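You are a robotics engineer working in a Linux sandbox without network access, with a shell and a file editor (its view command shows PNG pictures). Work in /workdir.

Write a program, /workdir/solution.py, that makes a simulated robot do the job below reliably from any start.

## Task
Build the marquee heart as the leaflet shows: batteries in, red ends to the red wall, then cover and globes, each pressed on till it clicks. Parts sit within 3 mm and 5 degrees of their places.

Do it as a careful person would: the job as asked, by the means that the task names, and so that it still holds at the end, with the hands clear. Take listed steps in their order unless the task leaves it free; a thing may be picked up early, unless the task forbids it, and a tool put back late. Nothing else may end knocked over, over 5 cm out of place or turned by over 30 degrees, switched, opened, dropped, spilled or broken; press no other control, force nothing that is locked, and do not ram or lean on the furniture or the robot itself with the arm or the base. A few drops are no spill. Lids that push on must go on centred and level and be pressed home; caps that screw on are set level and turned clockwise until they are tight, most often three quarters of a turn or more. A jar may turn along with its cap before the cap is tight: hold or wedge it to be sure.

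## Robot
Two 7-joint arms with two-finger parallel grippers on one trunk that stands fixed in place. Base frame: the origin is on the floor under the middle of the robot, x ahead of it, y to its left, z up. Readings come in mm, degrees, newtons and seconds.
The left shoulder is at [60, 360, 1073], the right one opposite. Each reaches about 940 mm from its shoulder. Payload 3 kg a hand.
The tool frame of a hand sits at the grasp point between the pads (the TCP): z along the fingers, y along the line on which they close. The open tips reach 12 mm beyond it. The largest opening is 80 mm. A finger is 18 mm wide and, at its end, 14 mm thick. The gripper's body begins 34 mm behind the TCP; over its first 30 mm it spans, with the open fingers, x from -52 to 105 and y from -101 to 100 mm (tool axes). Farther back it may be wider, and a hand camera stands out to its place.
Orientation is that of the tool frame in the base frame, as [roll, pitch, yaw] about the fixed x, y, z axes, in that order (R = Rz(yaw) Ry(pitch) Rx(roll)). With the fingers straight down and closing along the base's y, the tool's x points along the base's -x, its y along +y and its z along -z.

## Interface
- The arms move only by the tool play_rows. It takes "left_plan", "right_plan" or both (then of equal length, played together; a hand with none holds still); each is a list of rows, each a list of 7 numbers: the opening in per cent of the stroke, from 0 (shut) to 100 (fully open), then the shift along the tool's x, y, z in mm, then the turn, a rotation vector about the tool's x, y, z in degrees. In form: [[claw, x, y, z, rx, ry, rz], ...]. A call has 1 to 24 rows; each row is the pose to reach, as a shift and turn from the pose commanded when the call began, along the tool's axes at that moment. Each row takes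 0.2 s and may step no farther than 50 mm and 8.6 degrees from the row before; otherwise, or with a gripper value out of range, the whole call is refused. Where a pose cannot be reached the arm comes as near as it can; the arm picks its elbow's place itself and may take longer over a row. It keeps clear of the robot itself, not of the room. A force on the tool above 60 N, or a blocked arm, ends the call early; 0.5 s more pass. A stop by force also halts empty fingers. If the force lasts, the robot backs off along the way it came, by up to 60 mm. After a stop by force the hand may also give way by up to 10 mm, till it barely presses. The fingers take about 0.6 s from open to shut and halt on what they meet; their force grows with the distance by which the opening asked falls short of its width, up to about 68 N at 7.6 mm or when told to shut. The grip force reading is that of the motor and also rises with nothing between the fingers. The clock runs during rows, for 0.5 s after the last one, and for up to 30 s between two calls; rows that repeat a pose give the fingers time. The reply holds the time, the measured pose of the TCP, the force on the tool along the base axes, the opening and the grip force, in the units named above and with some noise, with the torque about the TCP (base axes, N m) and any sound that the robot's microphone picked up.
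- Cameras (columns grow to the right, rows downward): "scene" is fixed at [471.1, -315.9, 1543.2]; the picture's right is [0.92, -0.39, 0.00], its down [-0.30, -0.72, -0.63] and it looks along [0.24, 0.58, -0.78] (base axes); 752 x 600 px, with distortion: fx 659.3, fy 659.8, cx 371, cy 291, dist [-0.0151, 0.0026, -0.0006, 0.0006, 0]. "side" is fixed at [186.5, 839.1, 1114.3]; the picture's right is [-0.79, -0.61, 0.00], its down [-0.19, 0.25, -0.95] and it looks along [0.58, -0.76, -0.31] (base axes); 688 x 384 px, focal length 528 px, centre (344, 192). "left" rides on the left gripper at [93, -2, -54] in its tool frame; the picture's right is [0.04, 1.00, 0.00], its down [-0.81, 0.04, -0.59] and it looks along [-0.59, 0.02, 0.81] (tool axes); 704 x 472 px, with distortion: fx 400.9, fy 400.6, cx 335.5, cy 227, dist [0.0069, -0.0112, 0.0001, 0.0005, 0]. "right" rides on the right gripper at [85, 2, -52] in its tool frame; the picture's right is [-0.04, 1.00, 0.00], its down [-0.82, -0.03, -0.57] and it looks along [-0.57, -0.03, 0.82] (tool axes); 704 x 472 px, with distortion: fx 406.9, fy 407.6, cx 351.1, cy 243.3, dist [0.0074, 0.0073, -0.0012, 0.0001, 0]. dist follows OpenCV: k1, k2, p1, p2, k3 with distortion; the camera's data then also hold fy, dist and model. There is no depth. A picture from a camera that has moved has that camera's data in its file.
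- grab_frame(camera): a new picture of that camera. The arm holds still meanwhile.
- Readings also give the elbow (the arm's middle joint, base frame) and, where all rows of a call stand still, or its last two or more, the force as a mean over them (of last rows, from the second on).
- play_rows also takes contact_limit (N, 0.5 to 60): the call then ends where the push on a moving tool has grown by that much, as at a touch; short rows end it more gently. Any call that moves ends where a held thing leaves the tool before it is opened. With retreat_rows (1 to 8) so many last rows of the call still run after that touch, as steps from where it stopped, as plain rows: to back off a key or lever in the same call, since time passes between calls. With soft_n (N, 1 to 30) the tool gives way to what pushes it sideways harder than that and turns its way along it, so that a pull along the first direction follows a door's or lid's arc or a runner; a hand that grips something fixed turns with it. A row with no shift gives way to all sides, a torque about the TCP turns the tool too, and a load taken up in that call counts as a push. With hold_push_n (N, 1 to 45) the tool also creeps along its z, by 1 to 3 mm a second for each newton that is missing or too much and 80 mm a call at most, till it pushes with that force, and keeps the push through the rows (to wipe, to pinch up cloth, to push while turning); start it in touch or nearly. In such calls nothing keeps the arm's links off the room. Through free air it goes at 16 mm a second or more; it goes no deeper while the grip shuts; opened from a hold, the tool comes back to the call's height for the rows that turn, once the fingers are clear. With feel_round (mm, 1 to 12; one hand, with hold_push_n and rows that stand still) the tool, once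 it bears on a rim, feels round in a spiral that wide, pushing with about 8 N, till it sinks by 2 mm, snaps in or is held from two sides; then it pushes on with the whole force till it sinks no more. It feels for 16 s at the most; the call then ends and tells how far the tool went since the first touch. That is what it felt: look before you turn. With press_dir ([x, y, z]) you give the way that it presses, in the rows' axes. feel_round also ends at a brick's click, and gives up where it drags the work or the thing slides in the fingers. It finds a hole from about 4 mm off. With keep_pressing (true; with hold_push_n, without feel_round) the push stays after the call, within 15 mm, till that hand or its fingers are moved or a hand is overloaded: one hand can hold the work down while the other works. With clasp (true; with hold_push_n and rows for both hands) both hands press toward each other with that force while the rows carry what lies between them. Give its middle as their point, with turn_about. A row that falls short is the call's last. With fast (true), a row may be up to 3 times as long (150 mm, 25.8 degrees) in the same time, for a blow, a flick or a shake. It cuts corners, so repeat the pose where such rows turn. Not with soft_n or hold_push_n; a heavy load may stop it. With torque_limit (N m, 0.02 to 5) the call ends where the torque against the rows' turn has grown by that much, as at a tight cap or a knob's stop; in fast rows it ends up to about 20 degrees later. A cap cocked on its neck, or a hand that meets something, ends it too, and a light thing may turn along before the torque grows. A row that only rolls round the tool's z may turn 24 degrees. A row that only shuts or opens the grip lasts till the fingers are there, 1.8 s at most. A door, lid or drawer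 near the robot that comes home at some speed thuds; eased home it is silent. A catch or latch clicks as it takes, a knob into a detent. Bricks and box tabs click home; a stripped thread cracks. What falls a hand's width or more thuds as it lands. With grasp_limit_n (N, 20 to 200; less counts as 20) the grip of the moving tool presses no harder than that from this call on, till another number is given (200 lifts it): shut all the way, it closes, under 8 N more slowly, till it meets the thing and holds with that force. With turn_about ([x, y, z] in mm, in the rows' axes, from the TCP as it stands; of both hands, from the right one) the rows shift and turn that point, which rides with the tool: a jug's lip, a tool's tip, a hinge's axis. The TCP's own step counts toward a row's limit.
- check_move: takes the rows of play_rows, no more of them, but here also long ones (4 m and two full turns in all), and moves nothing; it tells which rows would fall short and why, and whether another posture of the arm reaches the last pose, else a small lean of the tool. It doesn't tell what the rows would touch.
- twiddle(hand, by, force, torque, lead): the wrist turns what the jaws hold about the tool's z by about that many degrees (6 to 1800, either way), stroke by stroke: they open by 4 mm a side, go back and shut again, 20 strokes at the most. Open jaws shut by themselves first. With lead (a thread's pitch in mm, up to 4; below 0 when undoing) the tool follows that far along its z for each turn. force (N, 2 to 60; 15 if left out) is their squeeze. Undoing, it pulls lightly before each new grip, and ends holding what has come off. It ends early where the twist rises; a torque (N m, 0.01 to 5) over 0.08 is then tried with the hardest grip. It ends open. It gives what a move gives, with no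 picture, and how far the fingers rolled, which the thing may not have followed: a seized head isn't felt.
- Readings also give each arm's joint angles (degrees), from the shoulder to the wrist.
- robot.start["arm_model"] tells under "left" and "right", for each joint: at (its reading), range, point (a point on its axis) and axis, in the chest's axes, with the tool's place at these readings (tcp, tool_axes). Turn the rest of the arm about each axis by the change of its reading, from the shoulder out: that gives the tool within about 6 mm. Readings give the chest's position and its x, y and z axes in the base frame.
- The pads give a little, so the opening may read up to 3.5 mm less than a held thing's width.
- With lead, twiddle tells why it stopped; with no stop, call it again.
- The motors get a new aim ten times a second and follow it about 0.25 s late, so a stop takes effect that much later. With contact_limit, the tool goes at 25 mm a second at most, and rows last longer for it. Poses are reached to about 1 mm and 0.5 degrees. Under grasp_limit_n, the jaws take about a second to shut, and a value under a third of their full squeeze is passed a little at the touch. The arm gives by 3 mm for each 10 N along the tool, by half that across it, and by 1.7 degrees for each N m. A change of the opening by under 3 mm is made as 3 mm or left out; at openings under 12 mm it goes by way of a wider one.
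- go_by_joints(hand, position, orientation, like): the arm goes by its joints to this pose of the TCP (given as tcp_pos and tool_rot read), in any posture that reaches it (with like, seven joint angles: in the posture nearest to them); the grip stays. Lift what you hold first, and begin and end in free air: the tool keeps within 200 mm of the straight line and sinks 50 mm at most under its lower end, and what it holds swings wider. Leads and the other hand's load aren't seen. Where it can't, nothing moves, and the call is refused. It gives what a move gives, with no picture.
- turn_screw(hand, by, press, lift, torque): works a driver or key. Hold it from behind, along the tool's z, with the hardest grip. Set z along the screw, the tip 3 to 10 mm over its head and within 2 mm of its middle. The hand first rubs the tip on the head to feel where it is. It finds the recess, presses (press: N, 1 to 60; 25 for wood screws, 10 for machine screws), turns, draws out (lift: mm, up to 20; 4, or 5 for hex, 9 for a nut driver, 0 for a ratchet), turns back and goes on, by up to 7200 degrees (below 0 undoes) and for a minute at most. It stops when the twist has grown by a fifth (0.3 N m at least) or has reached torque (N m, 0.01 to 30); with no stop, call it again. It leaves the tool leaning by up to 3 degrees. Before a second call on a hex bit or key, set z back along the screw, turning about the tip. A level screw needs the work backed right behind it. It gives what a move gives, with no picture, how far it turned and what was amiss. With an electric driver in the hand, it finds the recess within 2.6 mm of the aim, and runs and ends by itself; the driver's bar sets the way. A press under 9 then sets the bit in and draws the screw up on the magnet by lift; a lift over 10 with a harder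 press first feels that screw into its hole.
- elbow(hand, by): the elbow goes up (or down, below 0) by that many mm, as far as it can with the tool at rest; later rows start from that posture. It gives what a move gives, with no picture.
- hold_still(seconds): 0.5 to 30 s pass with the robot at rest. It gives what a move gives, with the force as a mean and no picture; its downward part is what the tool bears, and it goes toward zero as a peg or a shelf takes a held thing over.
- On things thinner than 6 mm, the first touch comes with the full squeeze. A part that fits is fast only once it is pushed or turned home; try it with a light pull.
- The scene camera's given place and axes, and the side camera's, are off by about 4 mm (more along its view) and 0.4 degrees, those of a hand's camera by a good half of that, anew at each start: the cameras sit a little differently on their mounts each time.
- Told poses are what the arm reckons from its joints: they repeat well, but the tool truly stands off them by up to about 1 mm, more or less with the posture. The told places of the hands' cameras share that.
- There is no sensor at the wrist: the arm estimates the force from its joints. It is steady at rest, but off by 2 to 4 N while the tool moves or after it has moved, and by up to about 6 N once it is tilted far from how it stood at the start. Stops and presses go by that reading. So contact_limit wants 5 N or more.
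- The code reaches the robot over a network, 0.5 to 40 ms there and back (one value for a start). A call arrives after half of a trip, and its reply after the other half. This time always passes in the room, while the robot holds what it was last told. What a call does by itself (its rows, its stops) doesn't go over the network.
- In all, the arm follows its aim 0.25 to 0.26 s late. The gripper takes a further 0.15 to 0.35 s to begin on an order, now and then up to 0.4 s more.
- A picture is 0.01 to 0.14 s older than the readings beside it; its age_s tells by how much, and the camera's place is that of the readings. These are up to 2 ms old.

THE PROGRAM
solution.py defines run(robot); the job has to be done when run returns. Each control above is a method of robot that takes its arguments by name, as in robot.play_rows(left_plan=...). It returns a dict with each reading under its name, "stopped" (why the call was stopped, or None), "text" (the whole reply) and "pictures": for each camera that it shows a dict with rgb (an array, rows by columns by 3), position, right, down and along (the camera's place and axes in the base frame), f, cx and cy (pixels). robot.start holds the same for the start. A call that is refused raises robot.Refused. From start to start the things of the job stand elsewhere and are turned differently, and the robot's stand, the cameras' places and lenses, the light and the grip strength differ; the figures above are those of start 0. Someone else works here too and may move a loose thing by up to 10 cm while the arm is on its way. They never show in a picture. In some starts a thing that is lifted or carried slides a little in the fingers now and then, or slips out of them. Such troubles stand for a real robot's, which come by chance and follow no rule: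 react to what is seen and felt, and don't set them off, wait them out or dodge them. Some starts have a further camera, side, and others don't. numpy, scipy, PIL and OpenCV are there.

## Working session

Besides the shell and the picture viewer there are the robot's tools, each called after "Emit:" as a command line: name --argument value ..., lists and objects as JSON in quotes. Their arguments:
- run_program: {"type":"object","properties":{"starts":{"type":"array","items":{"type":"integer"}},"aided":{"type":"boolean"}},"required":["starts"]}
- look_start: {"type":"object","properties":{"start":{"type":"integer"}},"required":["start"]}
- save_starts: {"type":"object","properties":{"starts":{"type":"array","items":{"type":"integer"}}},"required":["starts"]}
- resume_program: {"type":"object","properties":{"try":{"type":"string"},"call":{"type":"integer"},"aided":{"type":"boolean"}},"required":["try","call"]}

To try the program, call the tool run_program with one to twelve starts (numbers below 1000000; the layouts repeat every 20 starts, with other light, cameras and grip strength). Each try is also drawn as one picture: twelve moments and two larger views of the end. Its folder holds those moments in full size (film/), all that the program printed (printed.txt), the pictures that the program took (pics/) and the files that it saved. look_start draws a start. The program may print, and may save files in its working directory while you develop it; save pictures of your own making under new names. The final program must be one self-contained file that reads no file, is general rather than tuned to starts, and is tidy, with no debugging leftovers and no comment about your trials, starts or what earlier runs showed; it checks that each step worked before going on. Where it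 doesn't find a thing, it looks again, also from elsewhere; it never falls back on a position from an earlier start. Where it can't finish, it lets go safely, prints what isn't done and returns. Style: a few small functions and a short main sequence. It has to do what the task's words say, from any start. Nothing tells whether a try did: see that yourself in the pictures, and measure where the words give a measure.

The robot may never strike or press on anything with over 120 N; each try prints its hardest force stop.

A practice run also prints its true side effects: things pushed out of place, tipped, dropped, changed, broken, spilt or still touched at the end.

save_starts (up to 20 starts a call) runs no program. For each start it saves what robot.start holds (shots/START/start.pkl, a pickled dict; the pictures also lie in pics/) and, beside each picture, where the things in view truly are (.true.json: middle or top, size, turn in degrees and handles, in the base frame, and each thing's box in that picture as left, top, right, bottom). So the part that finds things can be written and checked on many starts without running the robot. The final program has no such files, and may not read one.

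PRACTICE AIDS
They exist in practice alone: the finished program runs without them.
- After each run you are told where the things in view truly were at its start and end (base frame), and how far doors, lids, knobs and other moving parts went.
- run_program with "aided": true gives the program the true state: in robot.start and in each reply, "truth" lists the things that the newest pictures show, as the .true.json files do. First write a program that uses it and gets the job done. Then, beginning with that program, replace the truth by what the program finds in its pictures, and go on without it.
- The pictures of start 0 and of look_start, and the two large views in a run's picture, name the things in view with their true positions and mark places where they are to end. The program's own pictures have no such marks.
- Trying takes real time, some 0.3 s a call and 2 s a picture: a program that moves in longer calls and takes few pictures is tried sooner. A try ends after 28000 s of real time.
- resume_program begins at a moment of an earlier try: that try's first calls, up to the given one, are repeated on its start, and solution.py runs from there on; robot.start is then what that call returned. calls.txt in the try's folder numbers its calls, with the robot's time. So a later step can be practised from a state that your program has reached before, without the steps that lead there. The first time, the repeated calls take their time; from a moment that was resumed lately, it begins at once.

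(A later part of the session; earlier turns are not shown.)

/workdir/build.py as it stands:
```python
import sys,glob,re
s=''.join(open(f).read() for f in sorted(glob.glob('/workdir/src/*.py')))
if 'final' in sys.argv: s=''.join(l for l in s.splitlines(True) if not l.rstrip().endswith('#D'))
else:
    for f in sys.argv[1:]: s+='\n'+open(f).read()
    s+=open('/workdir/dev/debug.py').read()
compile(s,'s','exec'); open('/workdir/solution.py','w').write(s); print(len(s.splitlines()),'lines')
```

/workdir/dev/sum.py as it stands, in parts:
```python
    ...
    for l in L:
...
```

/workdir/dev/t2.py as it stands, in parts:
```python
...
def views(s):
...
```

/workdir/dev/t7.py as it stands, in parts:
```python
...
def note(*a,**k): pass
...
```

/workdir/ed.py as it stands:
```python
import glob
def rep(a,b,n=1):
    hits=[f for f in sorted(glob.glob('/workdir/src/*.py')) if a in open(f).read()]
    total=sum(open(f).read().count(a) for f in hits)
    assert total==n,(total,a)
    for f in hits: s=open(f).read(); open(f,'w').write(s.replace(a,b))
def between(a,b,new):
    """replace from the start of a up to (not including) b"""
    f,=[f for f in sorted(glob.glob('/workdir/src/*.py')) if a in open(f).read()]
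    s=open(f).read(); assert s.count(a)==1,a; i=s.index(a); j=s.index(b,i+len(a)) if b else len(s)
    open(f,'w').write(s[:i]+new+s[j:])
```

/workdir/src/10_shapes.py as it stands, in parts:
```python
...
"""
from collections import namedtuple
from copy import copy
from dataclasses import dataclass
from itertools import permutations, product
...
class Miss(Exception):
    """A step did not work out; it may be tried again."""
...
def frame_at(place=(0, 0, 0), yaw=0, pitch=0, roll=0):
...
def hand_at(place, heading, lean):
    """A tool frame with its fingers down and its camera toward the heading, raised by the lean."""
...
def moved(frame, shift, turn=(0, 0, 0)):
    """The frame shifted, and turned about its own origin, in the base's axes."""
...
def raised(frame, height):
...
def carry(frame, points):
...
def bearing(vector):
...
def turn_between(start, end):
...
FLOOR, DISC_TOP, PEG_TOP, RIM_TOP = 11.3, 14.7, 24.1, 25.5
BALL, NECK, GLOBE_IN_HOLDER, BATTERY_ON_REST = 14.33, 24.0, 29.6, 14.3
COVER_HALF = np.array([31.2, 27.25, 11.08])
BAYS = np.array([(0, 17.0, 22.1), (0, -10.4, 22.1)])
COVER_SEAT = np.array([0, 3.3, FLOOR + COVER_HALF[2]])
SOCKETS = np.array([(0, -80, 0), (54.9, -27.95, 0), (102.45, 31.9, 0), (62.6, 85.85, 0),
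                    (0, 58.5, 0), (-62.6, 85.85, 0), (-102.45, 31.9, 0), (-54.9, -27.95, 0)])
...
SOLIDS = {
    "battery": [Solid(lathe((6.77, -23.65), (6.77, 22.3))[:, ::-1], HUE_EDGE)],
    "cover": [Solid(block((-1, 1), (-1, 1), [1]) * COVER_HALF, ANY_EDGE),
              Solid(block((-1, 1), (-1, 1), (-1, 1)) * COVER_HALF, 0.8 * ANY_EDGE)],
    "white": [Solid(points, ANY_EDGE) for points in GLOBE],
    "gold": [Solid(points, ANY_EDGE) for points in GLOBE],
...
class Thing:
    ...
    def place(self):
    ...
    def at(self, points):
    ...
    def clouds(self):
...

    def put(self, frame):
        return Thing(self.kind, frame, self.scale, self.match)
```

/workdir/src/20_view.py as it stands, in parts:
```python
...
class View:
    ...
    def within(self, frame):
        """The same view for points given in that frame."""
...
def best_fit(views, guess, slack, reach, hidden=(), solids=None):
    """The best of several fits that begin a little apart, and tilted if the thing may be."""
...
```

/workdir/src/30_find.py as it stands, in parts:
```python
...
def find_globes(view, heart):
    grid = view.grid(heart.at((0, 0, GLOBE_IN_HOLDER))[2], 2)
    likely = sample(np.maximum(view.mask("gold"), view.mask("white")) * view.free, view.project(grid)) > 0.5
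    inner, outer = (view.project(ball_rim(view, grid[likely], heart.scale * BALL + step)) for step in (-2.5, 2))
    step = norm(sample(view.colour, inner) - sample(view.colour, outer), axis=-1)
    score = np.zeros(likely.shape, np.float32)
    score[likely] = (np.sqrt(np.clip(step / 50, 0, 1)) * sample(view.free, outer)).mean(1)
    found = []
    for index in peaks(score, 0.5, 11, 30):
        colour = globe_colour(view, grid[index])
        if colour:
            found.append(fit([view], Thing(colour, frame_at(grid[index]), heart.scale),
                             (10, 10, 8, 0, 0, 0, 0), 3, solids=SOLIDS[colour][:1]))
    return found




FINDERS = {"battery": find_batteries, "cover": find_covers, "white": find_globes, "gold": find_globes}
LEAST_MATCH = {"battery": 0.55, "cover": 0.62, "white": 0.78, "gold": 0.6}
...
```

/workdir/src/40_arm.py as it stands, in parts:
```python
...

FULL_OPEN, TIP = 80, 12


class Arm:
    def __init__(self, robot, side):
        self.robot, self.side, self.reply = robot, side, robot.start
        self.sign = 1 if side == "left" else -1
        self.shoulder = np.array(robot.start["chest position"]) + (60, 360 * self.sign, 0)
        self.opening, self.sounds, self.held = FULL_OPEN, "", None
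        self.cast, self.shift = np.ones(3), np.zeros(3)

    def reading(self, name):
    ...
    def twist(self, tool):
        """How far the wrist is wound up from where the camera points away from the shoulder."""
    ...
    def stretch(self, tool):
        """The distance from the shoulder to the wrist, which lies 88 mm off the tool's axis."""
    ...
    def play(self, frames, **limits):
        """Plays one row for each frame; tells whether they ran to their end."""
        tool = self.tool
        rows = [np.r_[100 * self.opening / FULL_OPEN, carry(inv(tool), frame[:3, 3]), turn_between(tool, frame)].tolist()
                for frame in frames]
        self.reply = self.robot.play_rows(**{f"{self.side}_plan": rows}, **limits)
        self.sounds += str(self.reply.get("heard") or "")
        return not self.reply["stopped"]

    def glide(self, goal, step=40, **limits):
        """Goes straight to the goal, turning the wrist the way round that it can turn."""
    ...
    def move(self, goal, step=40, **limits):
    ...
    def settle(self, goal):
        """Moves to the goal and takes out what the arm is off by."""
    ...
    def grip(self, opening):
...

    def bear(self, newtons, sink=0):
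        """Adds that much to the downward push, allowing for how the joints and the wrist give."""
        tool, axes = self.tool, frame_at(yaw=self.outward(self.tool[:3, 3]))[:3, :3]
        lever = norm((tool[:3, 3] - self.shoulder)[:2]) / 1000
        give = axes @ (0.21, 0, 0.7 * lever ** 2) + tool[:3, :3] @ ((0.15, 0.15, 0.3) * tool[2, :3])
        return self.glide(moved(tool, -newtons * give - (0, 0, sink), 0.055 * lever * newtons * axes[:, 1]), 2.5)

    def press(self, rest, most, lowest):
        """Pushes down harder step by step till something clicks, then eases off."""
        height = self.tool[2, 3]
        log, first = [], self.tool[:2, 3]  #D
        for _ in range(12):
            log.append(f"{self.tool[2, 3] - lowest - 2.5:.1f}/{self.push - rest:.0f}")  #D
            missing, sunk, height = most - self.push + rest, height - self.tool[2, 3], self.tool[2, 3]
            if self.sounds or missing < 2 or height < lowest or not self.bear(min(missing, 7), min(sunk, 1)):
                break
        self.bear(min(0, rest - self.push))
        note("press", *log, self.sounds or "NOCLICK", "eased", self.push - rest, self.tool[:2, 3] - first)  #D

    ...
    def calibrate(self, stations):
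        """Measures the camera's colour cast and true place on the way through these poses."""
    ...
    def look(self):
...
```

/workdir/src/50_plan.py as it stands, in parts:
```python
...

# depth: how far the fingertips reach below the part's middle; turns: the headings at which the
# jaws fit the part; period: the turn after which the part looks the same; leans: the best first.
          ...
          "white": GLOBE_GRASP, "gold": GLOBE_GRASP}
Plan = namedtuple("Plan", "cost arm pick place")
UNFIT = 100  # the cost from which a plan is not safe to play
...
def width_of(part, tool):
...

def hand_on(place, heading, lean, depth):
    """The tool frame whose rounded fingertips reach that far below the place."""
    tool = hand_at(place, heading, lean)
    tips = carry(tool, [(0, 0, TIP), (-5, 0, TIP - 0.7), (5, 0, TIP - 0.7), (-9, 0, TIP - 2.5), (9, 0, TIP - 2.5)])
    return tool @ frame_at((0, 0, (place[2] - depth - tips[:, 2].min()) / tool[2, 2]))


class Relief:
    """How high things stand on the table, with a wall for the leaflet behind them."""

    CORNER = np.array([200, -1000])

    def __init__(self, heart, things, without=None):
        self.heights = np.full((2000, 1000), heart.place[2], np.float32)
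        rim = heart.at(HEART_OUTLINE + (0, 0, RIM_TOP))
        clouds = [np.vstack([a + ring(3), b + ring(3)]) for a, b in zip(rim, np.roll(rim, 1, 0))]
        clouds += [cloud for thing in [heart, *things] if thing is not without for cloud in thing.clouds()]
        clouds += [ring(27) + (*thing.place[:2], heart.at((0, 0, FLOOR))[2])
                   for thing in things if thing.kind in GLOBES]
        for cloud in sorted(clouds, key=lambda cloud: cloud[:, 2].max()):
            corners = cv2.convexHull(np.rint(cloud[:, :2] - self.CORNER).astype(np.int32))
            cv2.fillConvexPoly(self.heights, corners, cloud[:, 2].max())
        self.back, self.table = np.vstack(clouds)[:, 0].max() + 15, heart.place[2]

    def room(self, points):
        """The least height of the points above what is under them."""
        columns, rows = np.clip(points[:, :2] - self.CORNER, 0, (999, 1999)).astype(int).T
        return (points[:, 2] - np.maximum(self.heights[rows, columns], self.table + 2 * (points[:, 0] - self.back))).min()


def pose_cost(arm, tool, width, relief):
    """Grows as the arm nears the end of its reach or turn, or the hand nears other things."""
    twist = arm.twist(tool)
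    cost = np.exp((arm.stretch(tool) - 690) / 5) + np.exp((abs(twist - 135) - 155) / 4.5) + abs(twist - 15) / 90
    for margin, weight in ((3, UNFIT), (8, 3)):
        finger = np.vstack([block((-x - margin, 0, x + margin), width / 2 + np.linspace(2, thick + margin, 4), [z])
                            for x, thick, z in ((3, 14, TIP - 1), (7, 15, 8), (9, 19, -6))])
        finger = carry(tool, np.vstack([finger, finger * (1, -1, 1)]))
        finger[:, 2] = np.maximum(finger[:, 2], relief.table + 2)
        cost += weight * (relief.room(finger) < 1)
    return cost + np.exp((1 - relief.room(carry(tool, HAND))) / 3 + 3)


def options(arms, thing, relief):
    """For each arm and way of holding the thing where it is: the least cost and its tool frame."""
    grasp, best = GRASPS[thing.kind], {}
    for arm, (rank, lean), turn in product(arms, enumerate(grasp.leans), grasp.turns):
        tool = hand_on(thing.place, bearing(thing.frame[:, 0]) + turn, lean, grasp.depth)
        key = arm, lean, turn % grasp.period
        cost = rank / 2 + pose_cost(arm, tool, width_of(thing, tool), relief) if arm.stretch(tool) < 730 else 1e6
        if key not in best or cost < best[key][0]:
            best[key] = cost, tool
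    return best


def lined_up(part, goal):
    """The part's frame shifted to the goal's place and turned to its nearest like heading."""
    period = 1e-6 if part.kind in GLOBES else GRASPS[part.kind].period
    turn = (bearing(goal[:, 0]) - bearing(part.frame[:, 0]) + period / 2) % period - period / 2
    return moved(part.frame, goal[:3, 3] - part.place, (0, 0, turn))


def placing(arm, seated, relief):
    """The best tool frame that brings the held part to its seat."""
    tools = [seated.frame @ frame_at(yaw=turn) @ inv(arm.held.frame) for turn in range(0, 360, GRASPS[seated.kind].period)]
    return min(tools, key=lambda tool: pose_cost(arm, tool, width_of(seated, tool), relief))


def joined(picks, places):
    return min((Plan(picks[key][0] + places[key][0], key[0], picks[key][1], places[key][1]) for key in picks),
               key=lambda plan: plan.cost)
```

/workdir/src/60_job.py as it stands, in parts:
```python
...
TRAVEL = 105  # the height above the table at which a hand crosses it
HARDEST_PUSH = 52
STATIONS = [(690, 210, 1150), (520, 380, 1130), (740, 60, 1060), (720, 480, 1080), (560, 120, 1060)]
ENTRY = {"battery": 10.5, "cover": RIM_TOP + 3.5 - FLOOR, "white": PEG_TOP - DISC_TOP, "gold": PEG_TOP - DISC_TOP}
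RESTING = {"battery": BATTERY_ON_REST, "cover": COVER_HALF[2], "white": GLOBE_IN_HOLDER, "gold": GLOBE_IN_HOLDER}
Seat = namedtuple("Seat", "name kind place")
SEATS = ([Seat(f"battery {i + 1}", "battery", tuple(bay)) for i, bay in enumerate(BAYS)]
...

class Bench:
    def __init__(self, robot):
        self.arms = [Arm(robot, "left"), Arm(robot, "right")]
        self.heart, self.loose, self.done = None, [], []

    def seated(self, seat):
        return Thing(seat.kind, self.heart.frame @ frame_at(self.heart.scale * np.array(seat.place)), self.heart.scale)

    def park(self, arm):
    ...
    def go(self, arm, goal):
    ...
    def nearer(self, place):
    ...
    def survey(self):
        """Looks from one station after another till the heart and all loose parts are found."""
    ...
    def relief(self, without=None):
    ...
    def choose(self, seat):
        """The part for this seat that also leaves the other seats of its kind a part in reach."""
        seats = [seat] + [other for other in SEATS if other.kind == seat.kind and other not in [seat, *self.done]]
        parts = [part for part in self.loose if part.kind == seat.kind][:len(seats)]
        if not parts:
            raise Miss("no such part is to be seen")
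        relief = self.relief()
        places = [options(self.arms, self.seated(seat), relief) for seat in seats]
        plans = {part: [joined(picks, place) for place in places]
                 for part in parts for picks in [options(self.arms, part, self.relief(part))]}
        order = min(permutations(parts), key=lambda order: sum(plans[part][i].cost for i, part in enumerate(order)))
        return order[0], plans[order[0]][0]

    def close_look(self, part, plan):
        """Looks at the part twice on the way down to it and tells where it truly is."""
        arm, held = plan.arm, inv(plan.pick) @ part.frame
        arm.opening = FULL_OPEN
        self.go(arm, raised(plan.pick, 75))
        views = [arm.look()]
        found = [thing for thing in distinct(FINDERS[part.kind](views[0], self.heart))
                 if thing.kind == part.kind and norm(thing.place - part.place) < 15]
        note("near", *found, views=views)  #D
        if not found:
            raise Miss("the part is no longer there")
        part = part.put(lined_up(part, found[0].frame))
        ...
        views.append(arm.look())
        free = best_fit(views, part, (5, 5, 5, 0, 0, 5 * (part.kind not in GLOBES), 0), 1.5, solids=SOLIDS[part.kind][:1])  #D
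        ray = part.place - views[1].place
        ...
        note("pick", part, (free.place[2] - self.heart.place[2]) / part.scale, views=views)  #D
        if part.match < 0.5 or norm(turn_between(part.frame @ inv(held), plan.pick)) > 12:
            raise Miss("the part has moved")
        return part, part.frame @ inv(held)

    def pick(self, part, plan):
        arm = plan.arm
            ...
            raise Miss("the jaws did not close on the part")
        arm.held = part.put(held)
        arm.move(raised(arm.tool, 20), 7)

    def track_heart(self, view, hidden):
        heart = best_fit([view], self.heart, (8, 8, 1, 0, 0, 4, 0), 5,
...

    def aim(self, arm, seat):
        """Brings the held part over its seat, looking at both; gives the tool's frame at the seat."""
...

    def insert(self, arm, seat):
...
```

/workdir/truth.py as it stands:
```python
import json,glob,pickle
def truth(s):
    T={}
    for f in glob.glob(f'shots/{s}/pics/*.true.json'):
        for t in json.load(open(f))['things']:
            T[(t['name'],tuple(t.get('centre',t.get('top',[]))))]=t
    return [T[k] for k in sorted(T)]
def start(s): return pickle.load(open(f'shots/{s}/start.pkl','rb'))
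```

```bash
cd /workdir && cat > tmp/e1.py <<'EOF'
import sys; sys.path.insert(0,'/workdir')
from ed import *
rep('= 14.33, 24.0,','= 14.2, 24.0,')
rep('from collections import namedtuple\n','from collections import namedtuple\nfrom contextlib import suppress\n')
rep('    return found\n\n\n\n\nFINDERS','    return found\n\n\nFINDERS')
# arm
rep('FULL_OPEN, TIP = 80, 12\n','FULL_OPEN, TIP, TIP_HALF = 80, 12, 8.7\n')
rep('self.opening, self.sounds, self.held = FULL_OPEN, "", None','self.opening, self.clicked, self.held, self.source = FULL_OPEN, False, None, None')
rep('''        self.sounds += str(self.reply.get("heard") or "")''','''        self.clicked |= any(word in str(self.reply.get("heard")) for word in ("snap", "click"))''')
rep('if self.sounds or missing','if self.clicked or missing')
rep('self.sounds or "NOCLICK"','"snap" if self.clicked else "NOCLICK"')
rep('''    def bear(self''','''    def let_go(self, gap):
        self.grip(self.reading("grip_width") + gap)
        self.held = None

    def feel_for_seat(self):
        self.play([self.tool], hold_push_n=9, feel_round=4, press_dir=(-self.tool[2, :3]).tolist())

    def bear(self''')
# plan
between('# depth: how far the fingertips','Plan = namedtuple','''# height: of the grasp point above the part's middle; turns: the headings at which the jaws fit the
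# part; period: the turn after which the part looks the same; leans: the best first.
Grasp = namedtuple("Grasp", "height turns period leans")
GLOBE_GRASP = Grasp(4.9, range(0, 360, 15), 15, (20, 26, 31, 14))
GRASPS = {"battery": Grasp(8.2, (0, 180), 360, (0, 12, 22, -12)),
          "cover": Grasp(9.1, (0, 90, 180, 270), 180, (12, 22, 0, -12)),
          "white": GLOBE_GRASP, "gold": GLOBE_GRASP}
''')
between('def hand_on(','class Relief','''def hand_on(part, turn, lean):
    back = GRASPS[part.kind].height / np.cos(np.radians(lean))
    return part.frame @ hand_at((0, 0, 0), turn, lean) @ frame_at((0, 0, -back))


def fingertips_on(part, tool):
    """The tool, turned as it is, with the lowest edge of its shut fingers on top of the part."""
    top = np.r_[part.place[:2], np.vstack(part.clouds())[:, 2].max()]
    return moved(tool, top - carry(tool, (-TIP_HALF * np.clip(6 * tool[2, 0], -1, 1), 0, TIP)))


''')
rep('for x, thick, z in ((3, 14, TIP - 1), (7, 15, 8), (9, 19, -6))])','for x, thick, z in ((6, 14, TIP), (9, 19, -6))])')
rep('tool = hand_on(thing.place, bearing(thing.frame[:, 0]) + turn, lean, grasp.depth)','tool = hand_on(thing, turn, lean)')
between('def lined_up(','def joined','''def lined_up(part, goal):
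    """The goal's frame, turned about its z to the like heading that is nearest to the part's."""
    period = 1e-6 if part.kind in GLOBES else GRASPS[part.kind].period
    return goal @ frame_at(yaw=period * round(bearing((inv(goal) @ part.frame)[:, 0]) / period))


def placing(arm, seated, relief):
    """The least cost at which the held part comes to that place, and the tool frame for it."""
    tools = [seated.frame @ frame_at(yaw=turn) @ inv(arm.held.frame) for turn in range(0, 360, GRASPS[seated.kind].period)]
    costs = [pose_cost(arm, tool, width_of(seated, tool), relief) for tool in tools]
    return min(costs), tools[np.argmin(costs)]


''')
rep('''FINDERS = {''','''def find_in_hand(view, held):
    """The held part as it sits now, in the tool frame; it may have slid or tilted in the jaws."""
    slid = best_fit([view], held, (0.5, 0.3, 0.8, 0, 0, 0, 0.03), 5)
    tilted = best_fit([view], slid.put(slid.frame, held.scale), (0.5, 0.3, 0.8, 3, 3, 3, 0.03), 2)
    plain_to_see = norm(turn_between(slid.frame, tilted.frame)) > (2 if held.kind in GLOBES else 5)
    seen = tilted if plain_to_see and tilted.match > slid.match + 0.08 else slid
    return seen.put(seen.frame, held.scale)


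FINDERS = {''')
rep('''    def put(self, frame):
        return Thing(self.kind, frame, self.scale, self.match)''','''    def put(self, frame, scale=None):
        return Thing(self.kind, frame, scale or self.scale, self.match)''')
# job
rep('HARDEST_PUSH = 52\n','''EASY_REACH = 868  # from a shoulder, along the table
JAMMED = 7.5  # a part that stops this far above its seat has not found it
HELD_PUSH, HARDEST_PUSH = 20, 52  # newtons; the jaws hold the first, the second takes the fingertips
''')
between('Seat = namedtuple','class Bench','''
# The steps in the leaflet's order. drop: how far above the seat the jaws must let go for lack of room.
Seat = namedtuple("Seat", "name kind place drop", defaults=[0])
SEATS = [Seat("battery 1", "battery", tuple(BAYS[0])), Seat("battery 2", "battery", tuple(BAYS[1]), 6.5),
         Seat("cover", "cover", tuple(COVER_SEAT)),
         *[Seat(f"{colour} globe {i + 1}", colour, tuple(socket + (0, 0, DISC_TOP + NECK)))
           for first, colour in enumerate(GLOBES) for i, socket in enumerate(SOCKETS[first::2])]]


''')
between('        free = best_fit(views, part, (5, 5, 5','        if part.match < 0.5','''        solids, turn = SOLIDS[part.kind][:1], 5 * (part.kind not in GLOBES)
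        part = best_fit(views, part, (5, 5, 5, 0, 0, turn, 0), 1.5, solids=solids)
        ray, rise = part.place - views[1].place, self.heart.at((0, 0, RESTING[part.kind]))[2] - part.place[2]
        if abs(rise) < 3.5:
            resting = part.put(moved(part.frame, ray * rise / ray[2]))
            part = best_fit(views[1:], resting, (5, 5, 0.2, 0, 0, turn, 0.003), 1.5, solids=solids)
        note("pick", part, rise, part.scale / self.heart.scale, views=views)  #D
''')
rep('        return part, part.frame @ inv(held)\n','        return part.put(part.frame, self.heart.scale), part.frame @ inv(held)\n')
rep('        arm.held = part.put(held)\n','        arm.held, arm.source = part.put(held), part\n')
between('    def aim(self, arm, seat):',None,'''    def put_down(self, arm, spot):
        """Lowers the held part at that spot till it touches, and lets go."""
        tool = placing(arm, spot, self.relief())[1]
        self.go(arm, raised(tool, 30))
        arm.settle(raised(tool, 15))
        arm.glide(raised(tool, -15), 2, contact_limit=6)
        arm.let_go(8)
        arm.move(raised(arm.tool, 30), 8)

    def aim(self, arm, seat):
        """Brings the held part over its seat, looking at both; gives the tool's frame at the seat."""
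        cost, tool = placing(arm, self.seated(seat), self.relief())
        if cost > 3 * UNFIT:
            self.put_down(arm, arm.source)
            raise Miss("the seat is out of reach with this hold")
        self.go(arm, raised(tool, 45))
        for height in (ENTRY[seat.kind] + 7, ENTRY[seat.kind] + 3):
            view = arm.look()
            held = find_in_hand(view.within(arm.tool), arm.held)
            note("held", held.place, held.place - arm.held.place, held.put(arm.tool @ held.frame), "tilt", norm(turn_between(held.frame, arm.held.frame)), arm.reading("grip_width"), "** slid" * bool(norm(turn_between(held.frame, arm.held.frame)) > 1 or norm(held.place - arm.held.place) > 2.5), views=[view])  #D
            if held.match < 0.45:
                raise Miss("the part does not show in the hand")
            arm.held = held
            self.track_heart(view, held.put(arm.tool @ held.frame).clouds())
            tool = lined_up(held.put(tool @ held.frame), self.seated(seat).frame) @ inv(held.frame)
            arm.settle(raised(tool, height))
        return tool

    def set_on(self, arm, seat):
        """Lowers the held part into its seat, pushes as hard as the jaws allow and lets go."""
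        tool = self.aim(arm, seat)
        rest, arm.clicked = arm.push, False
        note("goal", tool[:3, 3])  #D
        arm.glide(raised(tool, seat.drop), 2, contact_limit=10)
        if not seat.drop:
            arm.press(rest, 8, tool[2, 3] - 2.5)
            if arm.tool[2, 3] > tool[2, 3] + JAMMED:
                arm.feel_for_seat()
                note("** felt", arm.tool[:3, 3] - tool[:3, 3], arm.push - rest, arm.reply["text"][-400:])  #D
            if arm.tool[2, 3] > tool[2, 3] + JAMMED and not arm.clicked:
                raise Miss("the part does not find its seat")
            arm.press(rest, HELD_PUSH, tool[2, 3] - 2.5)
        arm.let_go(3.6 if seat.drop else 7)
        return tool

    def press_home(self, arm, seat, tool):
        """Checks that the part is at its seat and pushes it with the fingertips till it has clicked."""
        for pushes_left in (3, 2, 1, 0):
            arm.move(raised(tool, 55), 8)
            view = arm.look()
            self.track_heart(view, self.seated(seat).clouds())
            part = self.seated(seat)
            seen = best_fit([view], part, (2, 2, 5, 0, 0, 0, 0), 4)
            note("after", "snap" * arm.clicked, seen, seen.place - part.place, views=[view])  #D
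            if arm.clicked:
                return
            if seen.match < 0.4 or norm((seen.place - part.place)[:2]) > 7 or not pushes_left:
                raise Miss("the part does not click home")
            touching = fingertips_on(part, tool)
            arm.grip(0)
            arm.settle(raised(touching, 12))
            rest = arm.push
            arm.glide(touching, 2, contact_limit=10)
            arm.press(rest, HARDEST_PUSH, touching[2, 3] - 2.5)

    def draw_near(self, arm, seat, tool):
        """Slides the heart a little by its cover if a socket lies at the end of the arms' reach."""
        sockets = self.heart.at(SOCKETS)
        way = max(((self.nearer(socket).shoulder - socket) * (1, 1, 0) for socket in sockets), key=norm)
        if norm(way) > EASY_REACH:
            shift = way / norm(way) * min(norm(way) - EASY_REACH + 10, 36)
            arm.grip(width_of(self.seated(seat), tool) + 10)
            arm.move(tool, 5, contact_limit=12)
            arm.grip(0)
            arm.glide(moved(tool, shift), 4, contact_limit=20)
            self.heart = self.heart.put(moved(self.heart.frame, (arm.tool - tool)[:3, 3] * (1, 1, 0)))
            arm.let_go(7)
            arm.move(raised(arm.tool, 55), 8)
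            self.track_heart(arm.look(), [])

    def recover(self):
        """After a miss: feels whether a part is still in the hand, and looks for everything anew."""
        for arm in self.arms:
            if arm.held:
                arm.grip(0)
                if arm.reading("grip_width") < 8:
                    arm.let_go(FULL_OPEN)
                    note("** dropped", views=[arm.look()])  #D
        self.survey()

    def install(self, seat):
        for attempt in range(5):
            try:
                if attempt:
                    self.recover()
                if seat in self.done:
                    return
                arm = next((arm for arm in self.arms if arm.held), None) or self.pick(*self.choose(seat))
                tool = self.set_on(arm, seat)
                try:
                    self.press_home(arm, seat, tool)
                finally:
                    self.done += [seat] * arm.clicked
                if seat.kind == "cover":
                    self.draw_near(arm, seat, tool)
                return
            except Miss as miss:
                note("MISS", miss)  #D
                print(f"{seat.name}: {miss}")
        raise Miss(f"{seat.name} did not go in")

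    def wake(self):
        """Raises both hands and measures their cameras on the way to the parking places."""
        for arm in self.arms:
            arm.move(hand_at((560, 330 * arm.sign, 1120), 180, 0))
        for arm in self.arms:
            arm.calibrate([hand_at((x, y * arm.sign, 1130), heading * arm.sign, lean)
                           for x, y, heading, lean in ((620, 330, 130, 0), (660, 400, 80, 15), (560, 560, 30, 20))])

    def leave(self):
        for arm in self.arms:
            if arm.held:
                with suppress(Miss):
                    self.put_down(arm, arm.source)
        for arm in self.arms:
            with suppress(Miss):
                self.park(arm)


def run(robot):
    bench = Bench(robot)
    try:
        bench.wake()
        bench.survey()
        for seat in SEATS:
            bench.install(seat)
    except Miss as miss:
        note("SAY", miss)  #D
        print(f"Not done ({miss}):", ", ".join(seat.name for seat in SEATS if seat not in bench.done))
    bench.leave()
''')
rep('''        arm.move(raised(arm.tool, 20), 7)
''','''        arm.move(raised(arm.tool, 20), 7)
        return arm
''')
rep('''        return order[0], plans[order[0]][0]
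''','''        plan = plans[order[0]][0]
        note("==", seat.name, plan.arm.side, plan.cost, [(plan.arm.twist(t), plan.arm.stretch(t)) for t in plan[2:]], np.degrees(np.arcsin(plan.pick[2, 0])))  #D
        if plan.cost > 3 * UNFIT:
            raise Miss("neither hand can bring the part to its seat")
        return order[0], plan
''')
rep('''        self.reply = self.robot.play_rows(**{f"{self.side}_plan": rows}, **limits)
''','''        try:
            self.reply = self.robot.play_rows(**{f"{self.side}_plan": rows}, **limits)
        except self.robot.Refused as refusal:
            raise Miss(f"a move was refused: {refusal}") from refusal
''')
EOF
python3 tmp/e1.py && python3 build.py && python3 dev/t7.py | cut -c1-170
```

```text
1029 lines
0 l3 l3 l1 r0 l1 l1 l0 l2 l0 l0 r2 | leaf [(301, -10, -96)]
1 l2 l2 l0 r0 l0 l0 r0 l0 l0 l0 l0 | leaf [(336, 7, -81)]
2 r3 r3 r1 l3 r0 r0 r4 r0 r0 r0 r0 | leaf [(281, 15, -108)]
3 l2 l2 r1 r0 l0 l0 r1 r1 l0 l0 r0 | leaf [(332, 14, -87)]
4 r2 r2 r1 r0 r0 r2 l0 r1 r0 r0 r0 | leaf [(324, -121, -120)]
5 r2 r2 r1 l0 l0 r1 r2 l0 r0 r0 l1 | leaf [(315, -25, -93)]
6 l16(b1 l22 102/545 285/699) l5 r1 r0 r0 l1 l0 r0 r1 l3 l0 | leaf [(250, -37, -99)]
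7 l2 l1 l1 r0 r0 l20(w3 l31 -6/704 14/648) l0 r0 l2 l2 l0 | leaf [(278, -27, -80)]
8 l4 l4 l1 r0 r0 l0 l0 r0 l0 l0 l1 | leaf [(370, -51, -83)]
9 l2 l2 r2 r0 r0 l0 l0 r0 r0 l0 l0 | leaf [(326, 54, -65)]
10 r17(b1 l12 146/542 300/679) r13(b2 l0 -31/483 121/673) l2 r0 r0 r0 l0 l0 r0 l7 l0 | leaf []
11 l5 l2 r0 l0 r0 l0 l0 r0 r0 l0 r0 | leaf []
12 r4 r4 l1 l0 r0 l0 l0 r0 r0 l0 r0 | leaf []
13 l12 l6 r1 l0 r0 r0 l0 r0 r0 l2 l0 | leaf []
14 l3 l3 r1 l0 r0 r0 l0 l0 r2 l0 r0 | leaf []
15 l1 l2 l1 r0 r0 l0 l0 r0 r0 l1 l0 | leaf []
16 l2 l2 r1 l0 r0 l0 l0 l0 r0 r0 r0 | leaf []
17 r4 r5 r5 l0 r0 r0 r7 r0 r0 r4 l4 | leaf []
18 r2 r3 r1 l3 r0 r0 r0 l0 r0 r0 r3 | leaf []Traceback (most recent call last):
  File "/workdir/dev/t7.py", line 18, in <module>
    part,p=b.choose(seat); b.loose.remove(part); b.done.append(seat)
           ~~~~~~~~^^^^^^
  File "<string>", line 787, in choose
Miss: neither hand can bring the part to its seat
```

```bash
cd /workdir && cat > tmp/e1.py <<'EOF'
import sys; sys.path.insert(0,'/workdir')
from ed import *
rep('''        self.grip(self.reading("grip_width") + gap)
        self.held = None
''','''        self.grip(self.reading("grip_width") + gap)
        self.held = None
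        self.move(raised(self.tool, 50), 8)
''')
rep('''        arm.let_go(8)
        arm.move(raised(arm.tool, 30), 8)
''','''        arm.let_go(8)
''')
between('    def press_home(self','    def wake(self)','''    def press_home(self, arm, seat, tool):
        """Sees that the part stands at its seat, and pushes it down with the shut fingertips."""
        view = arm.look()
        self.track_heart(view, self.seated(seat).clouds())
        part = self.seated(seat)
        seen = best_fit([view], part, (2, 2, 5, 0, 0, 0, 0), 4)
        note("after", seen, seen.place - part.place, views=[view])  #D
        if seen.match < 0.4 or norm((seen.place - part.place)[:2]) > 7:
            raise Miss("the part does not stand at its seat")
        touching = fingertips_on(part, tool)
        arm.grip(0)
        arm.settle(raised(touching, 12))
        rest = arm.push
        arm.glide(touching, 2, contact_limit=10)
        arm.press(rest, HARDEST_PUSH, touching[2, 3] - 2.5)
        arm.move(raised(arm.tool, 35), 8)

    def install(self, seat):
        arm = next((arm for arm in self.arms if arm.held), None) or self.pick(*self.choose(seat))
        tool = self.set_on(arm, seat)
        for _ in range(3):
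            if not arm.clicked:
                self.press_home(arm, seat, tool)
        if not arm.clicked:
            raise Miss("the part does not click home")
        self.done.append(seat)
        note("after snap")  #D

    def draw_near(self, seat):
        """Slides the heart a little by its cover if a socket lies at the end of the arms' reach."""
        cover = self.seated(seat)
        way = max(((self.nearer(socket).shoulder - socket) * (1, 1, 0) for socket in self.heart.at(SOCKETS)), key=norm)
        if norm(way) > EASY_REACH:
            holds = options(self.arms, cover, Relief(self.heart, self.loose))
            (arm, *_), (_, tool) = min(holds.items(), key=lambda hold: hold[1][0])
            arm.opening = min(width_of(cover, tool) + 12, FULL_OPEN)
            self.go(arm, raised(tool, 30))
            arm.move(tool, 5, contact_limit=12)
            arm.grip(0)
            arm.glide(moved(tool, way / norm(way) * min(norm(way) - EASY_REACH + 10, 36)), 4, contact_limit=20)
            self.heart = self.heart.put(moved(self.heart.frame, (arm.tool - tool)[:3, 3] * (1, 1, 0)))
            note("** slid heart", (arm.tool - tool)[:3, 3], arm.reading("wrist_force"))  #D
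            arm.let_go(7)
            self.track_heart(arm.look(), [])

    def recover(self):
        """After a miss: feels whether a part is still in the hand, and looks for everything anew."""
        for arm in self.arms:
            if arm.held:
                arm.grip(0)
                if arm.reading("grip_width") < 8:
                    arm.let_go(FULL_OPEN)
                    note("** dropped", views=[arm.look()])  #D
        self.survey()

    def insist(self, step, seat):
        for attempt in range(5):
            try:
                if attempt:
                    self.recover()
                return step(seat)
            except Miss as miss:
                note("MISS", miss)  #D
                print(f"{seat.name}: {miss}")
        raise Miss(f"no way on at the {seat.name}")

''')
rep('''            bench.install(seat)
''','''            bench.insist(bench.install, seat)
            if seat.kind == "cover":
                bench.insist(bench.draw_near, seat)
''')
EOF
python3 tmp/e1.py && python3 build.py
```

```text
1031 lines
```

Emit:
run_program --starts '[0,118,119,109]'

```text
start 0: the program ran to its end; ended at 382 s after 333 calls; force stops 0; side effects: none; picture: runs/013_start0/film.png
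truly, at the start (base frame, mm): battery middle [651.0, -70.0, 758.0], turned -105.0 degrees; battery middle [689.0, -80.0, 758.0], turned -105.0 degrees; battery cover middle [652.0, 427.0, 755.0], turned -7.0 degrees; white globe middle [777.0, 496.0, 769.0], turned 62.0 degrees; white globe middle [763.0, 438.0, 769.0], turned -82.0 degrees; white globe middle [777.0, 14.0, 769.0], turned 163.0 degrees; white globe middle [786.0, -44.0, 769.0], turned 25.0 degrees; gold globe middle [835.0, 24.0, 769.0], turned -42.0 degrees; gold globe middle [820.0, 425.0, 769.0], turned 6.0 degrees; gold globe middle [834.0, 482.0, 769.0], turned 127.0 degrees; gold globe middle [844.0, -34.0, 769.0], turned 17.0 degrees; battery rest middle [670.0, -75.0, 751.0], turned -105.0 degrees; globe holder middle [799.0, 460.0, 749.0], turned -104.0 degrees; sugar tin middle [671.0, 598.0, 754.0], turned -85.0 degrees; marquee heart middle [754.0, 145.0, 757.0], turned -27.0 degrees; pink mailer right inner wall middle [609.0, 699.0, 745.0], turned to 0.0 degrees (shut 90.0, open 0.0)
truly, at the end (base frame, mm): battery middle [763.0, 160.0, 766.0], turned -28.0 degrees; battery middle [750.0, 135.0, 766.0], turned -28.0 degrees; battery cover middle [756.0, 148.0, 767.0], turned -28.0 degrees; white globe middle [679.0, 221.0, 778.0], turned 34.0 degrees; white globe middle [860.0, 125.0, 778.0], turned -111.0 degrees; white globe middle [782.0, 196.0, 778.0], turned -136.0 degrees; white globe middle [717.0, 74.0, 778.0], turned 28.0 degrees; gold globe middle [791.0, 94.0, 778.0], turned -70.0 degrees; gold globe middle [850.0, 192.0, 778.0], turned -7.0 degrees; gold globe middle [739.0, 250.0, 778.0], turned 100.0 degrees; gold globe middle [693.0, 146.0, 778.0], turned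 20.0 degrees; sugar tin middle [671.0, 598.0, 754.0], turned -85.0 degrees; pink mailer right inner wall middle [609.0, 699.0, 745.0], turned to 0.0 degrees (shut 90.0, open 0.0); pink mailer right wall top middle [606.0, 735.0, 745.0], turned to 0.0 degrees (shut 90.0, open 0.0); pink mailer right outer wall middle [603.0, 771.0, 745.0], turned to -0.0 degrees (shut 90.0, open 0.0); pink mailer right front ear middle [511.0, 775.0, 745.0], turned to -0.0 degrees (shut 90.0, open 0.0)
truly, parts that move: pink mailer right inner wall turns from 90 (shut) to 0 (open) degrees: 0 at the start, 0 to 0 on the way, 0 at the end; pink mailer right wall top turns from 90 (shut) to 0 (open) degrees: 0 at the start, 0 to 0 on the way, 0 at the end; pink mailer right outer wall turns from 90 (shut) to 0 (open) degrees: -0 at the start, -0 to -0 on the way, -0 at the end; pink mailer right front ear turns from 90 (shut) to 0 (open) degrees: -0 at the start, -0 to -0 on the way, -0 at the end; pink mailer right back ear turns from 90 (shut) to 0 (open) degrees: 0 at the start, 0 to 0 on the way, 0 at the end; pink mailer right lid wing turns from 90 (shut) to 0 (open) degrees: 0 at the start, 0 to 0 on the way, 0 at the end

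start 118: the program ran to its end; ended at 547 s after 456 calls; force stops 0; side effects: none; picture: runs/013_start118/film.png
truly, at the start (base frame, mm): battery middle [638.0, 45.0, 756.0], turned 93.0 degrees; battery middle [679.0, 47.0, 756.0], turned 93.0 degrees; battery cover middle [544.0, -409.0, 753.0], turned 162.0 degrees; white globe middle [684.0, -416.0, 767.0], turned 154.0 degrees; white globe middle [716.0, -495.0, 767.0], turned 151.0 degrees; white globe middle [843.0, 32.0, 767.0], turned -38.0 degrees; white globe middle [740.0, -440.0, 767.0], turned 80.0 degrees; gold globe middle [783.0, 37.0, 767.0], turned 37.0 degrees; gold globe middle [660.0, -472.0, 767.0], turned -74.0 degrees; gold globe middle [838.0, -28.0, 767.0], turned 22.0 degrees; gold globe middle [777.0, -23.0, 767.0], turned 143.0 degrees; battery rest middle [659.0, 46.0, 749.0], turned -87.0 degrees; marquee heart middle [697.0, -155.0, 754.0], turned -146.0 degrees; globe holder middle [810.0, 4.0, 747.0], turned -95.0 degrees; sugar tin middle [749.0, 273.0, 750.0], turned -151.0 degrees
truly, at the end (base frame, mm): battery middle [710.0, -172.0, 764.0], turned -147.0 degrees; battery middle [694.0, -148.0, 764.0], turned -147.0 degrees; battery cover middle [702.0, -160.0, 765.0], turned -147.0 degrees; white globe middle [733.0, -207.0, 777.0], turned 142.0 degrees; white globe middle [806.0, -126.0, 777.0], turned -175.0 degrees; white globe middle [655.0, -88.0, 777.0], turned -49.0 degrees; white globe middle [630.0, -243.0, 777.0], turned 100.0 degrees; gold globe middle [637.0, -164.0, 777.0], turned 24.0 degrees; gold globe middle [803.0, -195.0, 777.0], turned -41.0 degrees; gold globe middle [732.0, -102.0, 777.0], turned 10.0 degrees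; gold globe middle [695.0, -267.0, 777.0], turned 41.0 degrees; globe holder middle [700.0, -456.0, 747.0], turned -113.0 degrees
truly, parts that move: pink mailer right front ear turns from 90 (shut) to 0 (open) degrees: -0 at the start, -0 to -0 on the way, -0 at the end; pink mailer right inner wall turns from 90 (shut) to 0 (open) degrees: 0 at the start, 0 to 0 on the way, 0 at the end; pink mailer right wall top turns from 90 (shut) to 0 (open) degrees: 0 at the start, 0 to 0 on the way, 0 at the end; pink mailer right outer wall turns from 90 (shut) to 0 (open) degrees: -0 at the start, -0 to -0 on the way, -0 at the end; pink mailer front wall turns from 90 (shut) to 0 (open) degrees: 0 at the start, 0 to 0 on the way, 0 at the end

start 119: the program ran to its end; ended at 444 s after 367 calls; force stops 0; side effects: none; picture: runs/013_start119/film.png
truly, at the start (base frame, mm): battery middle [641.0, 141.0, 753.0], turned -104.0 degrees; battery middle [680.0, 131.0, 753.0], turned -104.0 degrees; battery cover middle [671.0, -286.0, 749.0], turned 103.0 degrees; white globe middle [762.0, -300.0, 763.0], turned -84.0 degrees; white globe middle [803.0, 89.0, 763.0], turned -114.0 degrees; white globe middle [862.0, 100.0, 763.0], turned 67.0 degrees; white globe middle [739.0, -356.0, 763.0], turned 1.0 degrees; gold globe middle [792.0, 148.0, 763.0], turned 123.0 degrees; gold globe middle [794.0, -379.0, 763.0], turned -180.0 degrees; gold globe middle [817.0, -323.0, 763.0], turned -125.0 degrees; gold globe middle [851.0, 159.0, 763.0], turned -91.0 degrees; battery rest middle [660.0, 136.0, 746.0], turned -104.0 degrees; globe holder middle [827.0, 124.0, 744.0], turned -79.0 degrees; marquee heart middle [794.0, -49.0,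 751.0], turned -129.0 degrees; sugar tin middle [833.0, 345.0, 747.0], turned -115.0 degrees
truly, at the end (base frame, mm): battery middle [756.0, -29.0, 761.0], turned -128.0 degrees; battery middle [778.0, -46.0, 761.0], turned -130.0 degrees; battery cover middle [767.0, -37.0, 761.0], turned 51.0 degrees; white globe middle [724.0, -137.0, 773.0], turned -64.0 degrees; white globe middle [701.0, 16.0, 773.0], turned -93.0 degrees; white globe middle [856.0, 25.0, 773.0], turned 43.0 degrees; white globe middle [811.0, -73.0, 773.0], turned 7.0 degrees; gold globe middle [778.0, 26.0, 773.0], turned 84.0 degrees; gold globe middle [873.0, -41.0, 773.0], turned -144.0 degrees; gold globe middle [792.0, -140.0, 773.0], turned -104.0 degrees; gold globe middle [707.0, -61.0, 773.0], turned -115.0 degrees; pink mailer right inner wall middle [767.0, 548.0, 740.0], turned to 0.0 degrees (shut 90.0, open 0.0)
truly, parts that move: pink mailer right inner wall turns from 90 (shut) to 0 (open) degrees: 0 at the start, 0 to 0 on the way, 0 at the end; pink mailer right wall top turns from 90 (shut) to 0 (open) degrees: 0 at the start, 0 to 0 on the way, 0 at the end; pink mailer right lid wing turns from 90 (shut) to 0 (open) degrees: 0 at the start, 0 to 0 on the way, 0 at the end

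start 109: the program ran to its end; ended at 431 s after 368 calls; force stops 0; side effects: none; picture: runs/013_start109/film.png
truly, at the start (base frame, mm): battery middle [631.0, 267.0, 745.0], turned -103.0 degrees; battery middle [670.0, 258.0, 745.0], turned -103.0 degrees; battery cover middle [646.0, -261.0, 742.0], turned 153.0 degrees; white globe middle [765.0, 292.0, 756.0], turned 112.0 degrees; white globe middle [765.0, -301.0, 756.0], turned 147.0 degrees; white globe middle [822.0, 278.0, 756.0], turned 126.0 degrees; white globe middle [800.0, -226.0, 756.0], turned 61.0 degrees; gold globe middle [745.0, -246.0, 756.0], turned -73.0 degrees; gold globe middle [821.0, -281.0, 756.0], turned -78.0 degrees; gold globe middle [808.0, 221.0, 756.0], turned -141.0 degrees; gold globe middle [751.0, 235.0, 756.0], turned 10.0 degrees; battery rest middle [650.0, 263.0, 738.0], turned -103.0 degrees; globe holder middle [783.0, -264.0, 736.0], turned -70.0 degrees; sugar tin middle [629.0, 420.0, 740.0], turned -73.0 degrees; marquee heart middle [714.0, 2.0, 744.0], turned -100.0 degrees; globe holder middle [786.0, 257.0, 736.0], turned -104.0 degrees
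truly, at the end (base frame, mm): battery middle [704.0, 3.0, 753.0], turned -99.0 degrees; battery middle [731.0, -1.0, 753.0], turned -99.0 degrees; battery cover middle [718.0, 1.0, 754.0], turned -99.0 degrees; white globe middle [762.0, 97.0, 765.0], turned 103.0 degrees; white globe middle [730.0, -105.0, 765.0], turned 152.0 degrees; white globe middle [772.0, -8.0, 765.0], turned 117.0 degrees; white globe middle [635.0, 14.0, 765.0], turned 96.0 degrees; gold globe middle [789.0, -74.0, 765.0], turned -69.0 degrees; gold globe middle [678.0, -49.0, 765.0], turned -57.0 degrees; gold globe middle [809.0, 49.0, 765.0], turned -144.0 degrees; gold globe middle [696.0, 60.0, 765.0], turned 1.0 degrees; pink mailer right front ear middle [555.0, 585.0, 732.0], turned to -0.0 degrees (shut 90.0, open 0.0); pink mailer right outer wall middle [632.0, 634.0, 732.0], turned to -0.0 degrees (shut 90.0, open 0.0); pink mailer right wall top middle [656.0, 606.0, 732.0], turned to 0.0 degrees (shut 90.0, open 0.0); pink mailer right inner wall middle [679.0, 578.0, 732.0], turned to 0.0 degrees (shut 90.0, open 0.0); sugar tin middle [629.0, 420.0, 740.0], turned -73.0 degrees
truly, parts that move: pink mailer right inner wall turns from 90 (shut) to 0 (open) degrees: 0 at the start, 0 to 0 on the way, 0 at the end; pink mailer right wall top turns from 90 (shut) to 0 (open) degrees: 0 at the start, 0 to 0 on the way, 0 at the end; pink mailer right front ear turns from 90 (shut) to 0 (open) degrees: -0 at the start, -0 to -0 on the way, -0 at the end; pink mailer right outer wall turns from 90 (shut) to 0 (open) degrees: -0 at the start, -0 to -0 on the way, -0 at the end
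```

```bash
cd /workdir && python3 dev/sum.py 013 -v
```

```text
013_start0 snaps 11 c333 t382 end cpu 17.8 | min match pick 0.78 held 0.64 heart 0.89 after 0.87 s ['1.004']
     b1:4>4/7x b1:4>-0/7 b2:3>0/8 c:1>0/7 c:0>0/-2 w1:7J-1>1/7x w1:1>-0/14 w2:3>3/7x w2:3>2/14 w3:1>1/3 w3:1>1/-2 w4:2>1/7 w4:1>1/-0 g1:2>1/7 g1:1>1/-0 g2:0>0/5 g2:1>1/-3 g3:0>0/2 g3:0>0/-1 g4:7J0>0/6 g4:0>0/0
013_start109 snaps 11 c368 t431 end cpu 19.4 | min match pick 0.81 held 0.70 heart 0.85 after 0.80 s ['1.000']
     g3 c318 t372 held [0.12 -0.19 5.5] [-0.01 -0.19 -0.12] gold[810.2 49.7 815.8] y-10.6 m1.00 up[-0.60 -0.60 10.0] tilt 5.0 25.8 ** slid #50
     b1:6J8>6/8x b1:6J7>0/15 b2:5>-1/20 c:-0>-0/9x c:-0>-2/13 w1:2>2/7x w1:2>0/18 w2:8J1>2/7x w2:3>0/12 w3:7J-2>1/8x w3:2>0/19 w4:8J-1>1/8 w4:1>1/1 g1:2>2/7x g1:2>1/20 g2:2>1/8x g2:2>0/13 g3:7J-0>1/8x g3:2>0/14 g4:6J-0>0/6x g4:1>-1/18
013_start118 snaps 11 c456 t547 end cpu 21.8 | min match pick 0.83 held 0.79 heart 0.93 after 0.81 s ['1.032']
     c c108 t135 !! None stopped in row 1 (right hand): it sank and bears again, or is held from two sides; the commanded pose is now the measured one
     c c108 t135 ** felt [-1.39 -0.93 0.81] 3.0 , -188.0]
     b1:2>0/4 b1:-0>-0/-1 b2:3>-0/6 c:14J8>14/8x c:1>1/22x c:2>0/36 w1:8J-1>1/7x w1:1>1/20x w1:1>-0/42 w2:2>2/8x w2:2>2/19x w2:2>-0/42 w3:2>2/8x w3:2>2/20x w3:1>-0/37 w4:2>2/7x w4:2>2/20x w4:2>-0/35 g1:1>1/8x g1:1>1/19x g1:1>-0/35 g2:2>2/8x g2:2>1/13 g3:2>2/8x g3:3>2/20x g3:2>-0/37 g4:2>2/7x g4:3>3/20x g4:2>0/40
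013_start119 snaps 11 c367 t444 end cpu 20.0 | min match pick 0.73 held 0.70 heart 0.78 after 0.81 s ['1.022']
     c c122 t154 ** slid heart [-33.8 14.3 0.05] [1.7 1.00 4.4]
     b1:5>5/9x b1:5>0/15 b2:5>-0/16 c:2>2/8x c:2>1/14 w1:-0>-0/-1 w1:-0>-0/-1 w2:2>2/10x w2:2>1/18 w3:2>1/8x w3:2>0/14 w4:2>0/8 w4:2>2/-3 g1:2>2/6x g1:4>2/21x g1:2>0/20 g2:2>2/9x g2:3>1/13 g3:1>1/8x g3:2>-0/17 g4:3>2/8x g4:3>1/20
```

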